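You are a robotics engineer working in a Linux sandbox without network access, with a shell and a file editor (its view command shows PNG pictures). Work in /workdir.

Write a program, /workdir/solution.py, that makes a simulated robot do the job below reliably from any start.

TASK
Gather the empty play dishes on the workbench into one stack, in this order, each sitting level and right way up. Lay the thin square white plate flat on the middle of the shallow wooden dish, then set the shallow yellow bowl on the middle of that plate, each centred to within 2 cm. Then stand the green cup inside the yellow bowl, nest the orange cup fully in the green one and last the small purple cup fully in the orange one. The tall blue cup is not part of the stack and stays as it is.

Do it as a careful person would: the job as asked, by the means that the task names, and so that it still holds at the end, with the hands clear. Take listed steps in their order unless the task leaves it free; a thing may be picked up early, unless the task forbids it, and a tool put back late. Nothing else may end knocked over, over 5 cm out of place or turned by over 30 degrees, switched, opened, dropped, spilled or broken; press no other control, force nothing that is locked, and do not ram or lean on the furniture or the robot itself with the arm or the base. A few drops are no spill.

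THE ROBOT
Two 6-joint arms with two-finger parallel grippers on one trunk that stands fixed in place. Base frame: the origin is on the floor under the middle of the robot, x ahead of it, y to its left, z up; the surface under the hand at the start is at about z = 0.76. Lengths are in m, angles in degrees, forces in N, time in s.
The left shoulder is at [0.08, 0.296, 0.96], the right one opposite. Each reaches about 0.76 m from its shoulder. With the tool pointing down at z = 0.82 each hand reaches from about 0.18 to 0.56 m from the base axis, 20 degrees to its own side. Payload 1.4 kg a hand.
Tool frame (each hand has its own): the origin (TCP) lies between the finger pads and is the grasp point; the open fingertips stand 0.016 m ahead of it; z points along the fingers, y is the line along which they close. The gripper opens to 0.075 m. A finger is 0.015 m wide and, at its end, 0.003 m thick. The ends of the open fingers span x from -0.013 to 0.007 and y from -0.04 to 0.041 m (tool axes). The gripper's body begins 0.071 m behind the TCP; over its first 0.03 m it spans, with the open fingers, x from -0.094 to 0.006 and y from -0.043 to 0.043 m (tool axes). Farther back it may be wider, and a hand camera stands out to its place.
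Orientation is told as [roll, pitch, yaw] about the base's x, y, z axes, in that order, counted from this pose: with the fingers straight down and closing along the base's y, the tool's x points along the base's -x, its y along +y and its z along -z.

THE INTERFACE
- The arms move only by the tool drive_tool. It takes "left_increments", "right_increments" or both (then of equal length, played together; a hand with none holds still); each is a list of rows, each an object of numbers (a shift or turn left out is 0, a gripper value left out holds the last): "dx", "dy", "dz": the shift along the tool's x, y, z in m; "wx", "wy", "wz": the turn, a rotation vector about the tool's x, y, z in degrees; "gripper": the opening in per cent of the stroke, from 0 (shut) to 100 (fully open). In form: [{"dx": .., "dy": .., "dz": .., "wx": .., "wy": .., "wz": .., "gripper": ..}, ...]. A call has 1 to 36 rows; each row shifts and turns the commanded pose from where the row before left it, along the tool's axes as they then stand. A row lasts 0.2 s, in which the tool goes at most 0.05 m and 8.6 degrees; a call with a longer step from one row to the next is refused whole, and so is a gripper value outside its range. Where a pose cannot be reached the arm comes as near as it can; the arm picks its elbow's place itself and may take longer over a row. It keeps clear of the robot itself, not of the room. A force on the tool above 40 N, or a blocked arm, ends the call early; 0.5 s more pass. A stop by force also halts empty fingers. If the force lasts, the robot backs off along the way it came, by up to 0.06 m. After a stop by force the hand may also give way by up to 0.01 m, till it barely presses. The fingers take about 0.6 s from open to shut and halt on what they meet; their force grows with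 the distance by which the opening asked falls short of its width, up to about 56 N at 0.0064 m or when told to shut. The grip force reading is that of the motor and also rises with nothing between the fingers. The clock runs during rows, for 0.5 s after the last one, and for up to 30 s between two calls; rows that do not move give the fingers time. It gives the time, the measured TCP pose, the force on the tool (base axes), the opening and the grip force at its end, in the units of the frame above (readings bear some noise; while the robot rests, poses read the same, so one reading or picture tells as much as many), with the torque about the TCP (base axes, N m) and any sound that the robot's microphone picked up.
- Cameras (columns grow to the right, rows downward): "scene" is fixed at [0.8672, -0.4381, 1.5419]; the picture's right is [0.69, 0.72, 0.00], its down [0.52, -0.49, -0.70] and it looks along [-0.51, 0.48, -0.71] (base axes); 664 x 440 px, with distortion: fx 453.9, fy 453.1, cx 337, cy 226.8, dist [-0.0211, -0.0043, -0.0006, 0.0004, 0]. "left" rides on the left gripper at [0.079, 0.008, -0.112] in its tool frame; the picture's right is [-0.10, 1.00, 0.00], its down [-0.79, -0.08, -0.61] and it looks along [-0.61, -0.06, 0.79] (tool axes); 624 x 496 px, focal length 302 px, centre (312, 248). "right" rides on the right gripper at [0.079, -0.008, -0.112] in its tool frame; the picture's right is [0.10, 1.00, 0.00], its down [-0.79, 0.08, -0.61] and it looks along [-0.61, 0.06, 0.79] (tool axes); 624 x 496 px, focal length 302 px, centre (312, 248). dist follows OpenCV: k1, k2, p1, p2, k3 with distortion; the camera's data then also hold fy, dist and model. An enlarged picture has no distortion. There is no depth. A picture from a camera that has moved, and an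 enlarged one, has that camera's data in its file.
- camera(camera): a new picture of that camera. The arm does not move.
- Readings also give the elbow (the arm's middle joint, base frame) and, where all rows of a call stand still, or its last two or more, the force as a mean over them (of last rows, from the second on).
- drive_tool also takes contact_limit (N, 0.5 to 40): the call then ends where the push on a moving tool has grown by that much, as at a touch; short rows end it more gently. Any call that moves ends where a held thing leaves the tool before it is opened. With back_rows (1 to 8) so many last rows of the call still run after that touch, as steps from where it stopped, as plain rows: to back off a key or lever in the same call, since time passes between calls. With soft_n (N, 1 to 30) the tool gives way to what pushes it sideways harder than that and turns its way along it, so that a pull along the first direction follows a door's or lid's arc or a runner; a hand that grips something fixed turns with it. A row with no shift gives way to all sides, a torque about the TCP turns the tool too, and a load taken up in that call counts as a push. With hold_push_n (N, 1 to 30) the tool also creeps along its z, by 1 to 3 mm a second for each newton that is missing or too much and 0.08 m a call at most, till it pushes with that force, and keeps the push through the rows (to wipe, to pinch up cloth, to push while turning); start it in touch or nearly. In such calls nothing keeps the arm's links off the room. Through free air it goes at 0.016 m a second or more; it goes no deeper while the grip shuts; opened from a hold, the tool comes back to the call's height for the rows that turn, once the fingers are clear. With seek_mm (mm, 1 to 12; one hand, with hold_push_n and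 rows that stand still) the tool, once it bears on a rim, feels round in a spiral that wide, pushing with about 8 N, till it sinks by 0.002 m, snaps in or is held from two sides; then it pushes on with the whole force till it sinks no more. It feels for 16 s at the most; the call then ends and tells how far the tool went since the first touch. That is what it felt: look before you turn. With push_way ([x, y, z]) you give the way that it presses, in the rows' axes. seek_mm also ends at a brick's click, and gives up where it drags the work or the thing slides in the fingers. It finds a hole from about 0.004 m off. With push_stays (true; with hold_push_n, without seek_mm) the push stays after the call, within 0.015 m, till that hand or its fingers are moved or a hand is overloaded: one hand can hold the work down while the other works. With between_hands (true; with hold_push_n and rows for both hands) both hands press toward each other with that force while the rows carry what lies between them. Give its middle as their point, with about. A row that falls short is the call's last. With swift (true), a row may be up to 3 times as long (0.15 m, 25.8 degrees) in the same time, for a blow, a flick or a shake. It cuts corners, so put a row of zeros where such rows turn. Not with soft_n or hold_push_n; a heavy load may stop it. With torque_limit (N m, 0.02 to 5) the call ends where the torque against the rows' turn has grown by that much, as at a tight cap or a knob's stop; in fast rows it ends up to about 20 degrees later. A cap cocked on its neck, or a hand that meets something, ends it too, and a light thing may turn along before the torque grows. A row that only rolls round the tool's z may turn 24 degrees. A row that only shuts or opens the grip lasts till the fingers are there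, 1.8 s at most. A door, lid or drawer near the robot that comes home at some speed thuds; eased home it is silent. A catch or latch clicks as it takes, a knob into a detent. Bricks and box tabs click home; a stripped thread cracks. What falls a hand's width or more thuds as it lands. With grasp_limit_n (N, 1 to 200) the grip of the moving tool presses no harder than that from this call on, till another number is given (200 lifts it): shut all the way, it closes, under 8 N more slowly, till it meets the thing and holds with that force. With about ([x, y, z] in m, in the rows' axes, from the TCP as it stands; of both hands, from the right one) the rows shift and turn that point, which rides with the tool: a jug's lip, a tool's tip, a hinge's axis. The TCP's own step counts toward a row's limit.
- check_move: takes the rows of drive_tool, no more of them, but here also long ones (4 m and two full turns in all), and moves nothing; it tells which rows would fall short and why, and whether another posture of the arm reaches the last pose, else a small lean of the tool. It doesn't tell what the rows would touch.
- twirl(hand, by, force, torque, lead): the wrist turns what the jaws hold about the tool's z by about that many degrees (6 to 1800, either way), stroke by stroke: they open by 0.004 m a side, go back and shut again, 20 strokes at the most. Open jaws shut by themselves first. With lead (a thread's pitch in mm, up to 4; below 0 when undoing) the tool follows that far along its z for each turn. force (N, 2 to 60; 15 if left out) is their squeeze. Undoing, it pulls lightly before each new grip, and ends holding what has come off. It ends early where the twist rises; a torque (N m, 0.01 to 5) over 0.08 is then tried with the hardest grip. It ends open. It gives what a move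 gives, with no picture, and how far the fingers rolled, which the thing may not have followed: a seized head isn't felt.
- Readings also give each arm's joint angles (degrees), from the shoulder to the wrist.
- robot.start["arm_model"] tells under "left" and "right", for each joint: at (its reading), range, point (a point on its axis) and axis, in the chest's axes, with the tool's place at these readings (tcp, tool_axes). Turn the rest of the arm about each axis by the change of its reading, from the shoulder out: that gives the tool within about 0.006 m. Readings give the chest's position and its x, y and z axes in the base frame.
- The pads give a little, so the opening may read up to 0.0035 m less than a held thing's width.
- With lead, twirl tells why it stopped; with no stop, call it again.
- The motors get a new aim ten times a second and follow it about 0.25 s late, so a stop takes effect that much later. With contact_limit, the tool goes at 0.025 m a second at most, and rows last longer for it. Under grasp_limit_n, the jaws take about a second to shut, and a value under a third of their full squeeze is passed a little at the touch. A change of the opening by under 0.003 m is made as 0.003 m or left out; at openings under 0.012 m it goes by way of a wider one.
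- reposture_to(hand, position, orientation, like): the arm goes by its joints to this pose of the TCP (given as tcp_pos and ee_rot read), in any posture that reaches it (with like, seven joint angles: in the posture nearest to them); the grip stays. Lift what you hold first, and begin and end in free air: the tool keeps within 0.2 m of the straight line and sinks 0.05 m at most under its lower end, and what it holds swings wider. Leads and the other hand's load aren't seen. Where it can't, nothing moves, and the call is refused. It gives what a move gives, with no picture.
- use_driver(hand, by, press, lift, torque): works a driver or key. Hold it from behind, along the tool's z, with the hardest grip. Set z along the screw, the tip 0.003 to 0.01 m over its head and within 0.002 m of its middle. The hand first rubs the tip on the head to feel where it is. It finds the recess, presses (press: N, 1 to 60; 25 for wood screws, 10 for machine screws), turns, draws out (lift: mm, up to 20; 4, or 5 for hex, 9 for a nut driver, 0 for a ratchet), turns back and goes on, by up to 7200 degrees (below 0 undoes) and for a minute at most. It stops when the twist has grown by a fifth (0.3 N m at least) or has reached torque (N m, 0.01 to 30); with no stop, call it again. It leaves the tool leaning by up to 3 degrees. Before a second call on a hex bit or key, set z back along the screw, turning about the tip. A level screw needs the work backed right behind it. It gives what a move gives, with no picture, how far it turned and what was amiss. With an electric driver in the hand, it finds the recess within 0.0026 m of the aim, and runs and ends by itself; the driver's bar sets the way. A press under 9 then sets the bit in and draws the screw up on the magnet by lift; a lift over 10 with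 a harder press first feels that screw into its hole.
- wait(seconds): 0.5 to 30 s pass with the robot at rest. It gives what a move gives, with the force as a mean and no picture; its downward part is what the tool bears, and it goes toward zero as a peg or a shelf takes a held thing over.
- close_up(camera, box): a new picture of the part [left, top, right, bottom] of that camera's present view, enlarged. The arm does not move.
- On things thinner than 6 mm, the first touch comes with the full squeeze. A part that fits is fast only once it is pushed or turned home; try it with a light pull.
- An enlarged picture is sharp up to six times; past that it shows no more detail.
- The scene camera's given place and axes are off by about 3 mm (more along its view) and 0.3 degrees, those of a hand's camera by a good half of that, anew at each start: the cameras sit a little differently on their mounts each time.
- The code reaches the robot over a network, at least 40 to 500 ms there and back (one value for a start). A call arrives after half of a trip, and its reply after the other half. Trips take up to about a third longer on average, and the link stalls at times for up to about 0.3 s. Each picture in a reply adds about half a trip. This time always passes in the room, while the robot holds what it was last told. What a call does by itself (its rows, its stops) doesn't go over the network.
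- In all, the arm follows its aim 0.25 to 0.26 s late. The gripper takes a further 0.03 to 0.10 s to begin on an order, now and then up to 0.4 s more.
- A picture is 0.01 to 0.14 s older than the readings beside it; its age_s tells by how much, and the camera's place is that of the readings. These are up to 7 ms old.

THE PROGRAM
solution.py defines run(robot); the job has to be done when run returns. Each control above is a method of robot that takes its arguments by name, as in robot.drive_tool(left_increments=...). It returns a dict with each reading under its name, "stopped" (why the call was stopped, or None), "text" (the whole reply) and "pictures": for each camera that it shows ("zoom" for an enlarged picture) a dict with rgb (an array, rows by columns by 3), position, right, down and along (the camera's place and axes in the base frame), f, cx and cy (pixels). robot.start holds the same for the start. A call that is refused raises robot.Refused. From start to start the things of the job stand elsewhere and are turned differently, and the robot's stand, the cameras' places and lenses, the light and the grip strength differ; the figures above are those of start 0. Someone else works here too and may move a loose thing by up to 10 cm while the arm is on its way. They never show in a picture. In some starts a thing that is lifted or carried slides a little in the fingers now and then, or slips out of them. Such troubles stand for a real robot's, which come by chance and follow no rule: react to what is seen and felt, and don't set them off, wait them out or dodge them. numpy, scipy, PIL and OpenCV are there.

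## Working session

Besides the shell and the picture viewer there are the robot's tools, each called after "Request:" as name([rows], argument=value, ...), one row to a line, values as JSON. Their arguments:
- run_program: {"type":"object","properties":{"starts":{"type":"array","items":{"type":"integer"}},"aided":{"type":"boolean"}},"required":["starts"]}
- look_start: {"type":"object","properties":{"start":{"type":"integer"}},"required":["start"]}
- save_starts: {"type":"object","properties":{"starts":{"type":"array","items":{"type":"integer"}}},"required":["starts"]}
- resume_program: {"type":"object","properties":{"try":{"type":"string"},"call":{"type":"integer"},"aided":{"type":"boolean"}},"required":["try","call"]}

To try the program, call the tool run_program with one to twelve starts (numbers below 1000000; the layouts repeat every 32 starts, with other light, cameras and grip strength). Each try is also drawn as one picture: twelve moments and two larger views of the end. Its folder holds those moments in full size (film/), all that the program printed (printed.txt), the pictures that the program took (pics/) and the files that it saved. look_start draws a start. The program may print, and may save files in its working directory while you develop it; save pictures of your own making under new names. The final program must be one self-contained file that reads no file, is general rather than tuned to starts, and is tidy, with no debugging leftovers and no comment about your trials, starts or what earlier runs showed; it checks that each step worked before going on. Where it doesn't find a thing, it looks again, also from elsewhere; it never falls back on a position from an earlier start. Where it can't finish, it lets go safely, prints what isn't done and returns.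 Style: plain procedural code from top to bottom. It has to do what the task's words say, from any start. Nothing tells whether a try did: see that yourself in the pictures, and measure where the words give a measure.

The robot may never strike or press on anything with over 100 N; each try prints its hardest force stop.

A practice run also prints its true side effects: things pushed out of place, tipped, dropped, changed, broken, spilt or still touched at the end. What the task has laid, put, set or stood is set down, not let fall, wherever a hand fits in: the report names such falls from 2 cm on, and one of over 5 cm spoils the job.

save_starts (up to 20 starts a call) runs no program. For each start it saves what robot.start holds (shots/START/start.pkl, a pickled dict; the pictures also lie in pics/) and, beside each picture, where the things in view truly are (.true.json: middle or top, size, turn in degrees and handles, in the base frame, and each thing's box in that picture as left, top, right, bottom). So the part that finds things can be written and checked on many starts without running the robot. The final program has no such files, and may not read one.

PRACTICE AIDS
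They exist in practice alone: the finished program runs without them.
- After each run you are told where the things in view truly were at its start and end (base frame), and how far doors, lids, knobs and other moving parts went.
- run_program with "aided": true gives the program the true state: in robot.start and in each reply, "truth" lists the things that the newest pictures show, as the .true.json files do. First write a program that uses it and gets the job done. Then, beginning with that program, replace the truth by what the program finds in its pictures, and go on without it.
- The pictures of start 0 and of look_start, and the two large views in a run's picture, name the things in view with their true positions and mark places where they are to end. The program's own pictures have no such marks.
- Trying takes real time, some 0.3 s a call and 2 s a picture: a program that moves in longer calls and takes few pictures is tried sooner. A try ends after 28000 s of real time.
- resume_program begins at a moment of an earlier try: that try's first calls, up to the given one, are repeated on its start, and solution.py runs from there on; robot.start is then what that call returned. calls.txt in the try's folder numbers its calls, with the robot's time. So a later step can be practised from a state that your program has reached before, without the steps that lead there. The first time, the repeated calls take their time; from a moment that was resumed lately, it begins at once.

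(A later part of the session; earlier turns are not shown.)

Request:
run_program(starts=[300,301,302,303,304,305,306,307,308,309,310,311])

```text
start 300: the program ran to its end; ended at 337 s after 186 calls; force stops 0; side effects: none; picture: runs/055_start300/film.png
truly, at the start (base frame, m): art tile middle [0.6, -0.25, 0.862], turned 90.0 degrees; coin dish middle [0.566, 0.007, 0.766], turned -121.0 degrees; bubble trough middle [0.593, 0.246, 0.781], turned -121.0 degrees; big nesting cup middle [0.511, 0.403, 0.79], turned 104.0 degrees; bubble cup top [0.593, 0.246, 0.764], turned -121.0 degrees; middle nesting cup middle [0.421, 0.08, 0.788], turned -4.0 degrees; nest cup top [0.511, 0.403, 0.764], turned 104.0 degrees; small nesting cup middle [0.422, 0.179, 0.786], turned 133.0 degrees; plastic cup middle [0.6, -0.25, 0.81], turned 90.0 degrees
truly, at the end (base frame, m): art tile middle [0.567, 0.016, 0.766], turned 51.0 degrees; coin dish middle [0.566, 0.007, 0.766], turned -121.0 degrees; bubble trough middle [0.57, 0.014, 0.789], turned -134.0 degrees; big nesting cup middle [0.57, 0.015, 0.807], turned 91.0 degrees; bubble cup top [0.57, 0.014, 0.772], turned -134.0 degrees; middle nesting cup middle [0.569, 0.015, 0.809], turned -64.0 degrees; nest cup top [0.57, 0.014, 0.78], turned 91.0 degrees; small nesting cup middle [0.569, 0.017, 0.81], turned 38.0 degrees; nest cup top [0.569, 0.014, 0.784], turned -64.0 degrees
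truly, parts that move: cell tester test button slides from 0 (shut) to 3 (open) mm: -0 at the start, -0 to -0 on the way, -0 at the end; circuit board contact flap turns from 0 (shut) to 115 (open) degrees: -0 at the start, -0 to -0 on the way, -0 at the end; cell tester contact flap turns from 0 (shut) to 115 (open) degrees: -0 at the start, -0 to -0 on the way, -0 at the end; disc polisher lid turns from 0 (shut) to 100 (open) degrees: -0 at the start, -0 to -0 on the way, -0 at the end; disc polisher crank turns from 0 (shut) to 360 (open) degrees: 0 at the start, 0 to 0 on the way, 0 at the end; orange bench drawer slides from 0 (shut) to 400 (open) mm: 0 at the start, 0 to 0 on the way, 0 at the end; toy safe door turns from 0 (shut) to 110 (open) degrees: 0 at the start, 0 to 0 on the way, 0 at the end; toy safe number button slides from 0 (shut) to 3 (open) mm: -0 at the start, -0 to -0 on the way, -0 at the end
The stack is complete.

start 301: the program ran to its end; ended at 453 s after 246 calls; force stops 0; side effects: none; picture: runs/055_start301/film.png
truly, at the start (base frame, m): art tile middle [0.6, -0.3, 0.862], turned 90.0 degrees; coin dish middle [0.595, -0.114, 0.766], turned 1.0 degrees; bubble trough middle [0.6, 0.189, 0.781], turned 90.0 degrees; big nesting cup middle [0.499, 0.367, 0.79], turned 66.0 degrees; bubble cup top [0.6, 0.189, 0.764], turned 90.0 degrees; middle nesting cup middle [0.427, -0.051, 0.788], turned -120.0 degrees; nest cup top [0.499, 0.367, 0.764], turned 66.0 degrees; small nesting cup middle [0.5, 0.075, 0.786], turned 51.0 degrees; nest cup top [0.427, -0.051, 0.764], turned -120.0 degrees; plastic cup middle [0.6, -0.3, 0.81], turned 90.0 degrees
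truly, at the end (base frame, m): art tile middle [0.597, -0.124, 0.766], turned 84.0 degrees; coin dish middle [0.595, -0.114, 0.766], turned 1.0 degrees; bubble trough middle [0.601, -0.122, 0.789], turned 70.0 degrees; big nesting cup middle [0.601, -0.122, 0.807], turned -42.0 degrees; middle nesting cup middle [0.602, -0.123, 0.809], turned -60.0 degrees; small nesting cup middle [0.604, -0.124, 0.81], turned 23.0 degrees
truly, parts that move: cell tester test button slides from 0 (shut) to 3 (open) mm: -0 at the start, -0 to -0 on the way, -0 at the end; circuit board contact flap turns from 0 (shut) to 115 (open) degrees: -0 at the start, -0 to -0 on the way, -0 at the end; cell tester contact flap turns from 0 (shut) to 115 (open) degrees: -0 at the start, -0 to -0 on the way, -0 at the end; disc polisher crank turns from 0 (shut) to 360 (open) degrees: 0 at the start, 0 to 0 on the way, 0 at the end; disc polisher lid turns from 0 (shut) to 100 (open) degrees: -0 at the start, -0 to -0 on the way, -0 at the end; orange bench drawer slides from 0 (shut) to 400 (open) mm: 0 at the start, 0 to 0 on the way, 0 at the end; toy safe door turns from 0 (shut) to 110 (open) degrees: 0 at the start, 0 to 0 on the way, 0 at the end
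Trying again: the left hand feels nothing under its load.
The stack is complete.

start 302: the program ran to its end; ended at 63 s after 54 calls; force stops 0; side effects: tile is still touched; picture: runs/055_start302/film.png
truly, at the start (base frame, m): art tile middle [0.212, -0.566, 0.862], turned 45.0 degrees; coin dish middle [0.395, -0.344, 0.766], turned 77.0 degrees; bubble trough middle [0.585, -0.199, 0.781], turned -36.0 degrees; big nesting cup middle [0.492, -0.035, 0.79], turned -26.0 degrees; bubble cup top [0.585, -0.199, 0.764], turned -36.0 degrees; middle nesting cup middle [0.318, -0.198, 0.788], turned 3.0 degrees; nest cup top [0.492, -0.035, 0.764], turned -26.0 degrees; small nesting cup middle [0.401, -0.136, 0.786], turned -73.0 degrees; nest cup top [0.318, -0.198, 0.764], turned 3.0 degrees; plastic cup middle [0.212, -0.566, 0.81], turned 45.0 degrees; cell tester test button middle [0.29, -0.643, 0.789], slid to -0.0 (shut 0.0, open 0.003); rechargeable cell middle [0.214, -0.701, 0.791], turned -135.0 degrees; cell tester contact flap middle [0.347, -0.7, 0.84], turned to -0.0 degrees (shut 0.0, open 115.0); rechargeable cell middle [0.243, -0.731, 0.791], turned -135.0 degrees; cell tester middle [0.318, -0.672, 0.798], turned -135.0 degrees; disc polisher crank middle [0.442, -0.562, 0.822], turned to 0.0 degrees (shut 0.0, open 360.0)
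truly, at the end (base frame, m): art tile middle [0.212, -0.572, 0.931], turned 45.0 degrees; coin dish middle [0.395, -0.344, 0.766], turned 77.0 degrees; bubble trough middle [0.585, -0.199, 0.781], turned -36.0 degrees; big nesting cup middle [0.492, -0.035, 0.79], turned -26.0 degrees; bubble cup top [0.585, -0.199, 0.764], turned -36.0 degrees; middle nesting cup middle [0.318, -0.198, 0.788], turned 3.0 degrees; nest cup top [0.492, -0.035, 0.764], turned -26.0 degrees; small nesting cup middle [0.401, -0.136, 0.786], turned -73.0 degrees; nest cup top [0.318, -0.198, 0.764], turned 3.0 degrees; plastic cup middle [0.212, -0.566, 0.81], turned 45.0 degrees; cell tester test button middle [0.29, -0.643, 0.789], slid to -0.0 (shut 0.0, open 0.003); rechargeable cell middle [0.214, -0.701, 0.791], turned -135.0 degrees; cell tester contact flap middle [0.347, -0.7, 0.84], turned to -0.0 degrees (shut 0.0, open 115.0); cell tester middle [0.318, -0.672, 0.798], turned -135.0 degrees; disc polisher crank middle [0.442, -0.562, 0.822], turned to 0.0 degrees (shut 0.0, open 360.0); rechargeable cell middle [0.243, -0.731, 0.791], turned -135.0 degrees
truly, parts that move: cell tester test button slides from 0 (shut) to 3 (open) mm: -0 at the start, -0 to -0 on the way, -0 at the end; cell tester contact flap turns from 0 (shut) to 115 (open) degrees: -0 at the start, -0 to -0 on the way, -0 at the end; disc polisher crank turns from 0 (shut) to 360 (open) degrees: 0 at the start, 0 to 0 on the way, 0 at the end; disc polisher lid turns from 0 (shut) to 100 (open) degrees: -0 at the start, -0 to -0 on the way, -0 at the end
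Trying again: the dish is out of reach.
Trying again: the dish is out of reach.
Trying again: the dish is out of reach.
Trying again: the dish is out of reach.
Trying again: the dish is out of reach.
Trying again: the dish is out of reach.
Trying again: the dish is out of reach.
Could not let go: there is no room to set the plate down.
Could not let go: there is no room to set the plate down.
Could not let go: there is no room to set the plate down.
Not done: the plate is not in the stack; the bowl is not in the stack; the green is not in the stack; the orange is not in the stack; the purple is not in the stack.

start 303: the program ran to its end; ended at 380 s after 207 calls; force stops 0; side effects: none; picture: runs/055_start303/film.png
truly, at the start (base frame, m): art tile middle [0.5, -0.2, 0.862], turned 90.0 degrees; coin dish middle [0.478, -0.019, 0.766], turned 156.0 degrees; bubble trough middle [0.483, 0.21, 0.781], turned 75.0 degrees; big nesting cup middle [0.352, 0.474, 0.79], turned 108.0 degrees; bubble cup top [0.483, 0.21, 0.764], turned 75.0 degrees; middle nesting cup middle [0.325, 0.038, 0.788], turned -92.0 degrees; small nesting cup middle [0.346, 0.269, 0.786], turned 90.0 degrees; nest cup top [0.325, 0.038, 0.764], turned -92.0 degrees; plastic cup middle [0.5, -0.2, 0.81], turned 90.0 degrees; rechargeable cell middle [0.597, -0.295, 0.791], turned -90.0 degrees; cell tester test button middle [0.61, -0.2, 0.789], slid to -0.0 (shut 0.0, open 0.003); rechargeable cell middle [0.639, -0.295, 0.791], turned -90.0 degrees; cell rack middle [0.66, -0.295, 0.769], turned -90.0 degrees; cell tester middle [0.65, -0.2, 0.798], turned -90.0 degrees; rechargeable cell middle [0.681, -0.295, 0.791], turned -90.0 degrees; cell tester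 contact flap middle [0.69, -0.2, 0.84], turned to -0.0 degrees (shut 0.0, open 115.0)
truly, at the end (base frame, m): art tile middle [0.472, -0.024, 0.766], turned 76.0 degrees; coin dish middle [0.478, -0.019, 0.766], turned 157.0 degrees; bubble trough middle [0.476, -0.03, 0.789], turned 90.0 degrees; big nesting cup middle [0.477, -0.029, 0.807], turned -52.0 degrees; bubble cup top [0.476, -0.03, 0.772], turned 90.0 degrees; middle nesting cup middle [0.477, -0.028, 0.809], turned -62.0 degrees; nest cup top [0.476, -0.03, 0.78], turned -52.0 degrees; small nesting cup middle [0.477, -0.026, 0.81], turned 147.0 degrees; nest cup top [0.477, -0.029, 0.784], turned -62.0 degrees
truly, parts that move: cell tester test button slides from 0 (shut) to 3 (open) mm: -0 at the start, -0 to -0 on the way, -0 at the end; cell tester contact flap turns from 0 (shut) to 115 (open) degrees: -0 at the start, -0 to -0 on the way, -0 at the end; disc polisher lid turns from 0 (shut) to 100 (open) degrees: -0 at the start, -0 to -0 on the way, -0 at the end; disc polisher crank turns from 0 (shut) to 360 (open) degrees: 0 at the start, 0 to 0 on the way, 0 at the end; toy safe number button slides from 0 (shut) to 3 (open) mm: -0 at the start, -0 to -0 on the way, -0 at the end; orange bench drawer slides from 0 (shut) to 400 (open) mm: 0 at the start, 0 to 0 on the way, 0 at the end; circuit board contact flap turns from 0 (shut) to 115 (open) degrees: -0 at the start, -0 to -0 on the way, -0 at the end
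Trying again: the green is not where it was.
The stack is complete.

start 304: the program ran to its end; ended at 413 s after 243 calls; force stops 0; side effects: none; picture: runs/055_start304/film.png
truly, at the start (base frame, m): art tile middle [0.5, -0.25, 0.862], turned 90.0 degrees; coin dish middle [0.468, -0.103, 0.766], turned 60.0 degrees; bubble trough middle [0.454, 0.078, 0.781], turned 168.0 degrees; big nesting cup middle [0.406, 0.249, 0.79], turned 29.0 degrees; bubble cup top [0.454, 0.078, 0.764], turned 168.0 degrees; middle nesting cup middle [0.306, -0.092, 0.788], turned -3.0 degrees; nest cup top [0.406, 0.249, 0.764], turned 29.0 degrees; small nesting cup middle [0.325, 0.002, 0.786], turned -175.0 degrees; nest cup top [0.306, -0.092, 0.764], turned -3.0 degrees; plastic cup middle [0.5, -0.25, 0.81], turned 90.0 degrees; game disc middle [0.64, 0.099, 0.791], turned -90.0 degrees; rechargeable cell middle [0.597, -0.345, 0.791], turned -90.0 degrees; disc stand middle [0.64, 0.099, 0.778], turned 90.0 degrees; circuit board contact flap middle [0.66, -0.452, 0.83], turned to -0.0 degrees (shut 0.0, open 115.0)
truly, at the end (base frame, m): art tile middle [0.474, -0.1, 0.766], turned 49.0 degrees; coin dish middle [0.468, -0.103, 0.766], turned 59.0 degrees; bubble trough middle [0.475, -0.102, 0.789], turned 112.0 degrees; big nesting cup middle [0.475, -0.101, 0.807], turned -76.0 degrees; middle nesting cup middle [0.476, -0.101, 0.809], turned -104.0 degrees; nest cup top [0.475, -0.102, 0.78], turned -76.0 degrees; small nesting cup middle [0.475, -0.1, 0.811], turned -155.0 degrees; nest cup top [0.476, -0.102, 0.784], turned -104.0 degrees; plastic cup middle [0.5, -0.25, 0.81], turned 90.0 degrees; circuit board contact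 flap middle [0.66, -0.452, 0.83], turned to -0.0 degrees (shut 0.0, open 115.0); rechargeable cell middle [0.597, -0.345, 0.791], turned -90.0 degrees
truly, parts that move: circuit board contact flap turns from 0 (shut) to 115 (open) degrees: -0 at the start, -0 to -0 on the way, -0 at the end; disc polisher lid turns from 0 (shut) to 100 (open) degrees: -0 at the start, -0 to -0 on the way, -0 at the end; counting coin bank reset button slides from 0 (shut) to 3 (open) mm: -0 at the start, -0 to -0 on the way, -0 at the end; disc polisher crank turns from 0 (shut) to 360 (open) degrees: 0 at the start, 0 to 0 on the way, 0 at the end; cell tester test button slides from 0 (shut) to 3 (open) mm: -0 at the start, -0 to -0 on the way, -0 at the end; cell tester contact flap turns from 0 (shut) to 115 (open) degrees: -0 at the start, -0 to -0 on the way, -0 at the end; toy safe number button slides from 0 (shut) to 3 (open) mm: -0 at the start, -0 to -0 on the way, -0 at the end
The stack is complete.

start 305: the program ran to its end; ended at 183 s after 106 calls; force stops 0; side effects: tile is still touched; picture: runs/055_start305/film.png
truly, at the start (base frame, m): art tile middle [0.55, -0.25, 0.862], turned 90.0 degrees; coin dish middle [0.528, -0.004, 0.766], turned -160.0 degrees; bubble trough middle [0.539, 0.18, 0.781], turned -177.0 degrees; big nesting cup middle [0.383, 0.143, 0.79], turned -4.0 degrees; bubble cup top [0.539, 0.18, 0.764], turned -177.0 degrees; middle nesting cup middle [0.383, -0.144, 0.788], turned -54.0 degrees; nest cup top [0.383, 0.143, 0.764], turned -4.0 degrees; small nesting cup middle [0.369, -0.021, 0.786], turned -68.0 degrees; nest cup top [0.383, -0.144, 0.764], turned -54.0 degrees; plastic cup middle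 [0.55, -0.25, 0.81], turned 90.0 degrees
truly, at the end (base frame, m): art tile middle [0.473, -0.013, 0.949], turned 120.0 degrees; coin dish middle [0.528, -0.004, 0.766], turned -160.0 degrees; bubble trough middle [0.539, 0.18, 0.781], turned -177.0 degrees; big nesting cup middle [0.383, 0.143, 0.79], turned -4.0 degrees; bubble cup top [0.539, 0.18, 0.764], turned -177.0 degrees; middle nesting cup middle [0.383, -0.144, 0.788], turned -54.0 degrees; nest cup top [0.383, 0.143, 0.764], turned -4.0 degrees; small nesting cup middle [0.369, -0.021, 0.786], turned -68.0 degrees; nest cup top [0.383, -0.144, 0.764], turned -54.0 degrees; game disc middle [0.69, 0.063, 0.791], turned -90.0 degrees; plastic cup middle [0.55, -0.25, 0.81], turned 90.0 degrees; disc polisher lid middle [0.706, -0.117, 0.849], turned to -0.0 degrees (shut 0.0, open 100.0); disc stand middle [0.69, 0.063, 0.778], turned 90.0 degrees; disc polisher middle [0.71, -0.117, 0.801], turned -90.0 degrees; disc polisher crank middle [0.71, -0.217, 0.822], turned to 0.0 degrees (shut 0.0, open 360.0); cell tester middle [0.7, -0.25, 0.798], turned -90.0 degrees
truly, parts that move: disc polisher lid turns from 0 (shut) to 100 (open) degrees: -0 at the start, -0 to -0 on the way, -0 at the end; disc polisher crank turns from 0 (shut) to 360 (open) degrees: 0 at the start, 0 to 0 on the way, 0 at the end; cell tester contact flap turns from 0 (shut) to 115 (open) degrees: -0 at the start, -0 to -0 on the way, -0 at the end; circuit board contact flap turns from 0 (shut) to 115 (open) degrees: -0 at the start, -0 to -0 on the way, -0 at the end
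Trying again: the dish is not where it was.
Trying again: the dish is out of reach.
Trying again: the dish is out of reach.
Trying again: the dish is not where it was.
Trying again: the dish is not where it was.
Trying again: the dish is out of reach.
Trying again: the dish is not where it was.
Could not let go: there is no room to set the plate down.
Could not let go: there is no room to set the plate down.
Could not let go: there is no room to set the plate down.
Not done: the plate is not in the stack; the bowl is not in the stack; the green is not in the stack; the orange is not in the stack; the purple is not in the stack.

start 306: the program ran to its end; ended at 340 s after 179 calls; force stops 0; side effects: none; picture: runs/055_start306/film.png
truly, at the start (base frame, m): art tile middle [0.5, -0.3, 0.862], turned 90.0 degrees; coin dish middle [0.477, 0.03, 0.766], turned -171.0 degrees; bubble trough middle [0.497, 0.262, 0.781], turned -9.0 degrees; big nesting cup middle [0.5, 0.402, 0.79], turned -75.0 degrees; bubble cup top [0.497, 0.262, 0.764], turned -9.0 degrees; middle nesting cup middle [0.311, 0.151, 0.788], turned -94.0 degrees; nest cup top [0.5, 0.402, 0.764], turned -75.0 degrees; small nesting cup middle [0.377, 0.24, 0.786], turned -94.0 degrees; nest cup top [0.311, 0.151, 0.764], turned -94.0 degrees; plastic cup middle [0.5, -0.3, 0.81], turned 90.0 degrees; rechargeable cell middle [0.597, -0.395, 0.791], turned -90.0 degrees; cell tester test button middle [0.61, -0.3, 0.789], slid to -0.0 (shut 0.0, open 0.003); game disc middle [0.64, 0.255, 0.791], turned -90.0 degrees; rechargeable cell middle [0.639, -0.395, 0.791], turned -90.0 degrees; disc stand middle [0.64, 0.255, 0.778], turned 90.0 degrees; circuit board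 contact flap middle [0.66, -0.502, 0.83], turned to -0.0 degrees (shut 0.0, open 115.0)
truly, at the end (base frame, m): art tile middle [0.481, 0.019, 0.766], turned 104.0 degrees; coin dish middle [0.477, 0.03, 0.766], turned -171.0 degrees; bubble trough middle [0.477, 0.017, 0.789], turned -79.0 degrees; big nesting cup middle [0.476, 0.017, 0.807], turned -114.0 degrees; middle nesting cup middle [0.476, 0.016, 0.809], turned 85.0 degrees; small nesting cup middle [0.476, 0.016, 0.811], turned 147.0 degrees; plastic cup middle [0.5, -0.3, 0.81], turned 90.0 degrees
truly, parts that move: cell tester test button slides from 0 (shut) to 3 (open) mm: -0 at the start, -0 to -0 on the way, -0 at the end; circuit board contact flap turns from 0 (shut) to 115 (open) degrees: -0 at the start, -0 to -0 on the way, -0 at the end; disc polisher lid turns from 0 (shut) to 100 (open) degrees: -0 at the start, -0 to -0 on the way, -0 at the end; disc polisher crank turns from 0 (shut) to 360 (open) degrees: 0 at the start, 0 to 0 on the way, 0 at the end; counting coin bank reset button slides from 0 (shut) to 3 (open) mm: -0 at the start, -0 to -0 on the way, -0 at the end; toy safe number button slides from 0 (shut) to 3 (open) mm: -0 at the start, -0 to -0 on the way, -0 at the end; cell tester contact flap turns from 0 (shut) to 115 (open) degrees: -0 at the start, -0 to -0 on the way, -0 at the end; orange bench drawer slides from 0 (shut) to 400 (open) mm: 0 at the start, 0 to 0 on the way, 0 at the end
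The stack is complete.

start 307: the program ran to its end; ended at 347 s after 209 calls; force stops 0; side effects: none; picture: runs/055_start307/film.png
truly, at the start (base frame, m): art tile middle [0.55, -0.3, 0.862], turned 90.0 degrees; coin dish middle [0.525, 0.004, 0.766], turned -82.0 degrees; bubble trough middle [0.538, 0.164, 0.781], turned 34.0 degrees; big nesting cup middle [0.393, 0.215, 0.79], turned 45.0 degrees; bubble cup top [0.538, 0.164, 0.764], turned 34.0 degrees; middle nesting cup middle [0.386, -0.033, 0.788], turned -75.0 degrees; nest cup top [0.393, 0.215, 0.764], turned 45.0 degrees; small nesting cup middle [0.357, 0.079, 0.786], turned 174.0 degrees; nest cup top [0.386, -0.033, 0.764], turned -75.0 degrees; plastic cup middle [0.55, -0.3, 0.81], turned 90.0 degrees; rechargeable cell middle [0.647, -0.395, 0.791], turned -90.0 degrees; game disc middle [0.69, 0.113, 0.791], turned -90.0 degrees
truly, at the end (base frame, m): art tile middle [0.523, 0.013, 0.766], turned 93.0 degrees; coin dish middle [0.525, 0.004, 0.766], turned -82.0 degrees; bubble trough middle [0.527, 0.012, 0.789], turned 38.0 degrees; big nesting cup middle [0.526, 0.012, 0.807], turned 108.0 degrees; middle nesting cup middle [0.525, 0.012, 0.808], turned -16.0 degrees; small nesting cup middle [0.524, 0.011, 0.81], turned -147.0 degrees; plastic cup middle [0.55, -0.3, 0.81], turned 90.0 degrees
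truly, parts that move: cell tester test button slides from 0 (shut) to 3 (open) mm: -0 at the start, -0 to -0 on the way, -0 at the end; cell tester contact flap turns from 0 (shut) to 115 (open) degrees: -0 at the start, -0 to -0 on the way, -0 at the end; circuit board contact flap turns from 0 (shut) to 115 (open) degrees: -0 at the start, -0 to -0 on the way, -0 at the end; disc polisher lid turns from 0 (shut) to 100 (open) degrees: -0 at the start, -0 to -0 on the way, -0 at the end; disc polisher crank turns from 0 (shut) to 360 (open) degrees: 0 at the start, 0 to 0 on the way, 0 at the end; orange bench drawer slides from 0 (shut) to 400 (open) mm: 0 at the start, 0 to 0 on the way, 0 at the end; toy safe number button slides from 0 (shut) to 3 (open) mm: -0 at the start, -0 to -0 on the way, -0 at the end; counting coin bank reset button slides from 0 (shut) to 3 (open) mm: -0 at the start, -0 to -0 on the way, -0 at the end
The stack is complete.

start 308: the program ran to its end; ended at 442 s after 208 calls; force stops 0; side effects: none; picture: runs/055_start308/film.png
truly, at the start (base frame, m): art tile middle [0.6, -0.3, 0.862], turned 90.0 degrees; coin dish middle [0.577, 0.062, 0.766], turned 82.0 degrees; bubble trough middle [0.605, 0.232, 0.781], turned -172.0 degrees; big nesting cup middle [0.456, 0.383, 0.79], turned 1.0 degrees; bubble cup top [0.605, 0.232, 0.764], turned -172.0 degrees; middle nesting cup middle [0.435, 0.048, 0.788], turned 64.0 degrees; nest cup top [0.456, 0.383, 0.764], turned 1.0 degrees; small nesting cup middle [0.471, 0.228, 0.786], turned 15.0 degrees; plastic cup middle [0.6, -0.3, 0.81], turned 90.0 degrees
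truly, at the end (base frame, m): art tile middle [0.577, 0.068, 0.766], turned 76.0 degrees; coin dish middle [0.577, 0.062, 0.766], turned 82.0 degrees; bubble trough middle [0.577, 0.065, 0.789], turned -179.0 degrees; big nesting cup middle [0.578, 0.066, 0.807], turned 42.0 degrees; bubble cup top [0.577, 0.065, 0.772], turned -179.0 degrees; middle nesting cup middle [0.577, 0.065, 0.809], turned 136.0 degrees; nest cup top [0.577, 0.065, 0.78], turned 42.0 degrees; small nesting cup middle [0.578, 0.064, 0.811], turned 80.0 degrees; nest cup top [0.577, 0.065, 0.784], turned 136.0 degrees
truly, parts that move: cell tester test button slides from 0 (shut) to 3 (open) mm: -0 at the start, -0 to -0 on the way, -0 at the end; circuit board contact flap turns from 0 (shut) to 115 (open) degrees: -0 at the start, -0 to -0 on the way, -0 at the end; cell tester contact flap turns from 0 (shut) to 115 (open) degrees: -0 at the start, -0 to -0 on the way, -0 at the end; disc polisher lid turns from 0 (shut) to 100 (open) degrees: -0 at the start, -0 to -0 on the way, -0 at the end; disc polisher crank turns from 0 (shut) to 360 (open) degrees: 0 at the start, 0 to 0 on the way, 0 at the end; orange bench drawer slides from 0 (shut) to 400 (open) mm: 0 at the start, 0 to 0 on the way, 0 at the end; toy safe number button slides from 0 (shut) to 3 (open) mm: -0 at the start, -0 to -0 on the way, -0 at the end; counting coin bank reset button slides from 0 (shut) to 3 (open) mm: -0 at the start, -0 to -0 on the way, -0 at the end
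The stack is complete.

start 309: the program ran to its end; ended at 309 s after 186 calls; force stops 0; side effects: none; picture: runs/055_start309/film.png
truly, at the start (base frame, m): art tile middle [0.55, -0.2, 0.862], turned 90.0 degrees; coin dish middle [0.519, 0.046, 0.766], turned -144.0 degrees; bubble trough middle [0.542, 0.268, 0.781], turned 1.0 degrees; big nesting cup middle [0.453, 0.418, 0.79], turned 30.0 degrees; bubble cup top [0.542, 0.268, 0.764], turned 1.0 degrees; middle nesting cup middle [0.404, 0.21, 0.788], turned 79.0 degrees; small nesting cup middle [0.44, 0.302, 0.786], turned -179.0 degrees; nest cup top [0.404, 0.21, 0.764], turned 79.0 degrees; plastic cup middle [0.55, -0.2, 0.81], turned 90.0 degrees; rechargeable cell middle [0.647, -0.295, 0.791], turned -90.0 degrees; circuit board contact flap middle [0.71, -0.402, 0.83], turned to -0.0 degrees (shut 0.0, open 115.0); rechargeable cell middle [0.689, -0.295, 0.791], turned -90.0 degrees
truly, at the end (base frame, m): art tile middle [0.52, 0.048, 0.766], turned 120.0 degrees; coin dish middle [0.519, 0.046, 0.766], turned -144.0 degrees; bubble trough middle [0.522, 0.044, 0.789], turned -60.0 degrees; big nesting cup middle [0.522, 0.045, 0.807], turned 24.0 degrees; middle nesting cup middle [0.523, 0.045, 0.809], turned -17.0 degrees; small nesting cup middle [0.522, 0.047, 0.811], turned 82.0 degrees
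truly, parts that move: circuit board contact flap turns from 0 (shut) to 115 (open) degrees: -0 at the start, -0 to -0 on the way, -0 at the end; disc polisher lid turns from 0 (shut) to 100 (open) degrees: -0 at the start, -0 to -0 on the way, -0 at the end; disc polisher crank turns from 0 (shut) to 360 (open) degrees: 0 at the start, 0 to 0 on the way, 0 at the end; counting coin bank reset button slides from 0 (shut) to 3 (open) mm: -0 at the start, -0 to -0 on the way, -0 at the end; cell tester contact flap turns from 0 (shut) to 115 (open) degrees: -0 at the start, -0 to -0 on the way, -0 at the end; cell tester test button slides from 0 (shut) to 3 (open) mm: -0 at the start, -0 to -0 on the way, -0 at the end; orange bench drawer slides from 0 (shut) to 400 (open) mm: 0 at the start, 0 to 0 on the way, 0 at the end; toy safe number button slides from 0 (shut) to 3 (open) mm: -0 at the start, -0 to -0 on the way, -0 at the end
The stack is complete.

start 310: the program ran to its end; ended at 426 s after 253 calls; force stops 0; side effects: none; picture: runs/055_start310/film.png
truly, at the start (base frame, m): art tile middle [0.6, -0.25, 0.862], turned 90.0 degrees; coin dish middle [0.567, -0.017, 0.766], turned -55.0 degrees; bubble trough middle [0.601, 0.148, 0.781], turned 3.0 degrees; big nesting cup middle [0.466, 0.285, 0.79], turned -68.0 degrees; bubble cup top [0.601, 0.148, 0.764], turned 3.0 degrees; middle nesting cup middle [0.43, 0.033, 0.788], turned 90.0 degrees; small nesting cup middle [0.499, 0.153, 0.786], turned 173.0 degrees; nest cup top [0.43, 0.033, 0.764], turned 90.0 degrees; plastic cup middle [0.6, -0.25, 0.81], turned 90.0 degrees
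truly, at the end (base frame, m): art tile middle [0.569, -0.008, 0.77], turned 21.0 degrees; coin dish middle [0.567, -0.017, 0.766], turned -55.0 degrees; bubble trough middle [0.567, -0.009, 0.792], turned 0.0 degrees; big nesting cup middle [0.566, -0.009, 0.81], turned -70.0 degrees; bubble cup top [0.568, -0.009, 0.776], turned 0.0 degrees; middle nesting cup middle [0.564, -0.01, 0.812], turned 36.0 degrees; nest cup top [0.567, -0.009, 0.784], turned -70.0 degrees; small nesting cup middle [0.564, -0.009, 0.814], turned 146.0 degrees; nest cup top [0.565, -0.01, 0.788], turned 36.0 degrees
truly, parts that move: cell tester test button slides from 0 (shut) to 3 (open) mm: -0 at the start, -0 to -0 on the way, -0 at the end; circuit board contact flap turns from 0 (shut) to 115 (open) degrees: -0 at the start, -0 to -0 on the way, -0 at the end; cell tester contact flap turns from 0 (shut) to 115 (open) degrees: -0 at the start, -0 to -0 on the way, -0 at the end; disc polisher lid turns from 0 (shut) to 100 (open) degrees: -0 at the start, -0 to -0 on the way, -0 at the end; disc polisher crank turns from 0 (shut) to 360 (open) degrees: 0 at the start, 0 to 0 on the way, 0 at the end; orange bench drawer slides from 0 (shut) to 400 (open) mm: 0 at the start, 0 to 0 on the way, 0 at the end; toy safe number button slides from 0 (shut) to 3 (open) mm: -0 at the start, -0 to -0 on the way, -0 at the end; counting coin bank reset button slides from 0 (shut) to 3 (open) mm: -0 at the start, -0 to -0 on the way, -0 at the end
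The stack is complete.

start 311: the program ran to its end; ended at 319 s after 190 calls; force stops 0; side effects: none; picture: runs/055_start311/film.png
truly, at the start (base frame, m): art tile middle [0.55, -0.3, 0.862], turned 90.0 degrees; coin dish middle [0.511, 0.061, 0.766], turned 87.0 degrees; bubble trough middle [0.558, 0.308, 0.781], turned -173.0 degrees; big nesting cup middle [0.416, 0.392, 0.79], turned -133.0 degrees; bubble cup top [0.558, 0.308, 0.764], turned -173.0 degrees; middle nesting cup middle [0.369, 0.088, 0.788], turned 58.0 degrees; nest cup top [0.416, 0.392, 0.764], turned -133.0 degrees; small nesting cup middle [0.42, 0.266, 0.786], turned -83.0 degrees; nest cup top [0.369, 0.088, 0.764], turned 58.0 degrees; plastic cup middle [0.55, -0.3, 0.81], turned 90.0 degrees; rechargeable cell middle [0.647, -0.395, 0.791], turned -90.0 degrees; rechargeable cell middle [0.689, -0.395, 0.791], turned -90.0 degrees; cell tester test button middle [0.66, -0.3, 0.789], slid to -0.0 (shut 0.0, open 0.003); cell rack middle [0.71, -0.395, 0.769], turned -90.0 degrees; rechargeable cell middle [0.731, -0.395, 0.791], turned -90.0 degrees; cell tester middle [0.7, -0.3, 0.798], turned -90.0 degrees
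truly, at the end (base frame, m): art tile middle [0.519, 0.058, 0.766], turned -176.0 degrees; coin dish middle [0.511, 0.061, 0.766], turned 87.0 degrees; bubble trough middle [0.514, 0.061, 0.789], turned 160.0 degrees; big nesting cup middle [0.514, 0.06, 0.807], turned -80.0 degrees; middle nesting cup middle [0.515, 0.06, 0.809], turned 136.0 degrees; nest cup top [0.514, 0.061, 0.781], turned -80.0 degrees; small nesting cup middle [0.515, 0.059, 0.811], turned -18.0 degrees; nest cup top [0.515, 0.06, 0.784], turned 136.0 degrees; plastic cup middle [0.55, -0.3, 0.81], turned 90.0 degrees
truly, parts that move: cell tester test button slides from 0 (shut) to 3 (open) mm: -0 at the start, -0 to -0 on the way, -0 at the end; cell tester contact flap turns from 0 (shut) to 115 (open) degrees: -0 at the start, -0 to -0 on the way, -0 at the end; disc polisher crank turns from 0 (shut) to 360 (open) degrees: 0 at the start, 0 to 0 on the way, 0 at the end; disc polisher lid turns from 0 (shut) to 100 (open) degrees: -0 at the start, -0 to -0 on the way, -0 at the end; orange bench drawer slides from 0 (shut) to 400 (open) mm: 0 at the start, 0 to 0 on the way, 0 at the end; circuit board contact flap turns from 0 (shut) to 115 (open) degrees: -0 at the start, -0 to -0 on the way, -0 at the end; toy safe door turns from 0 (shut) to 110 (open) degrees: 0 at the start, 0 to 0 on the way, 0 at the end; toy safe number button slides from 0 (shut) to 3 (open) mm: -0 at the start, -0 to -0 on the way, -0 at the end
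The stack is complete.
```

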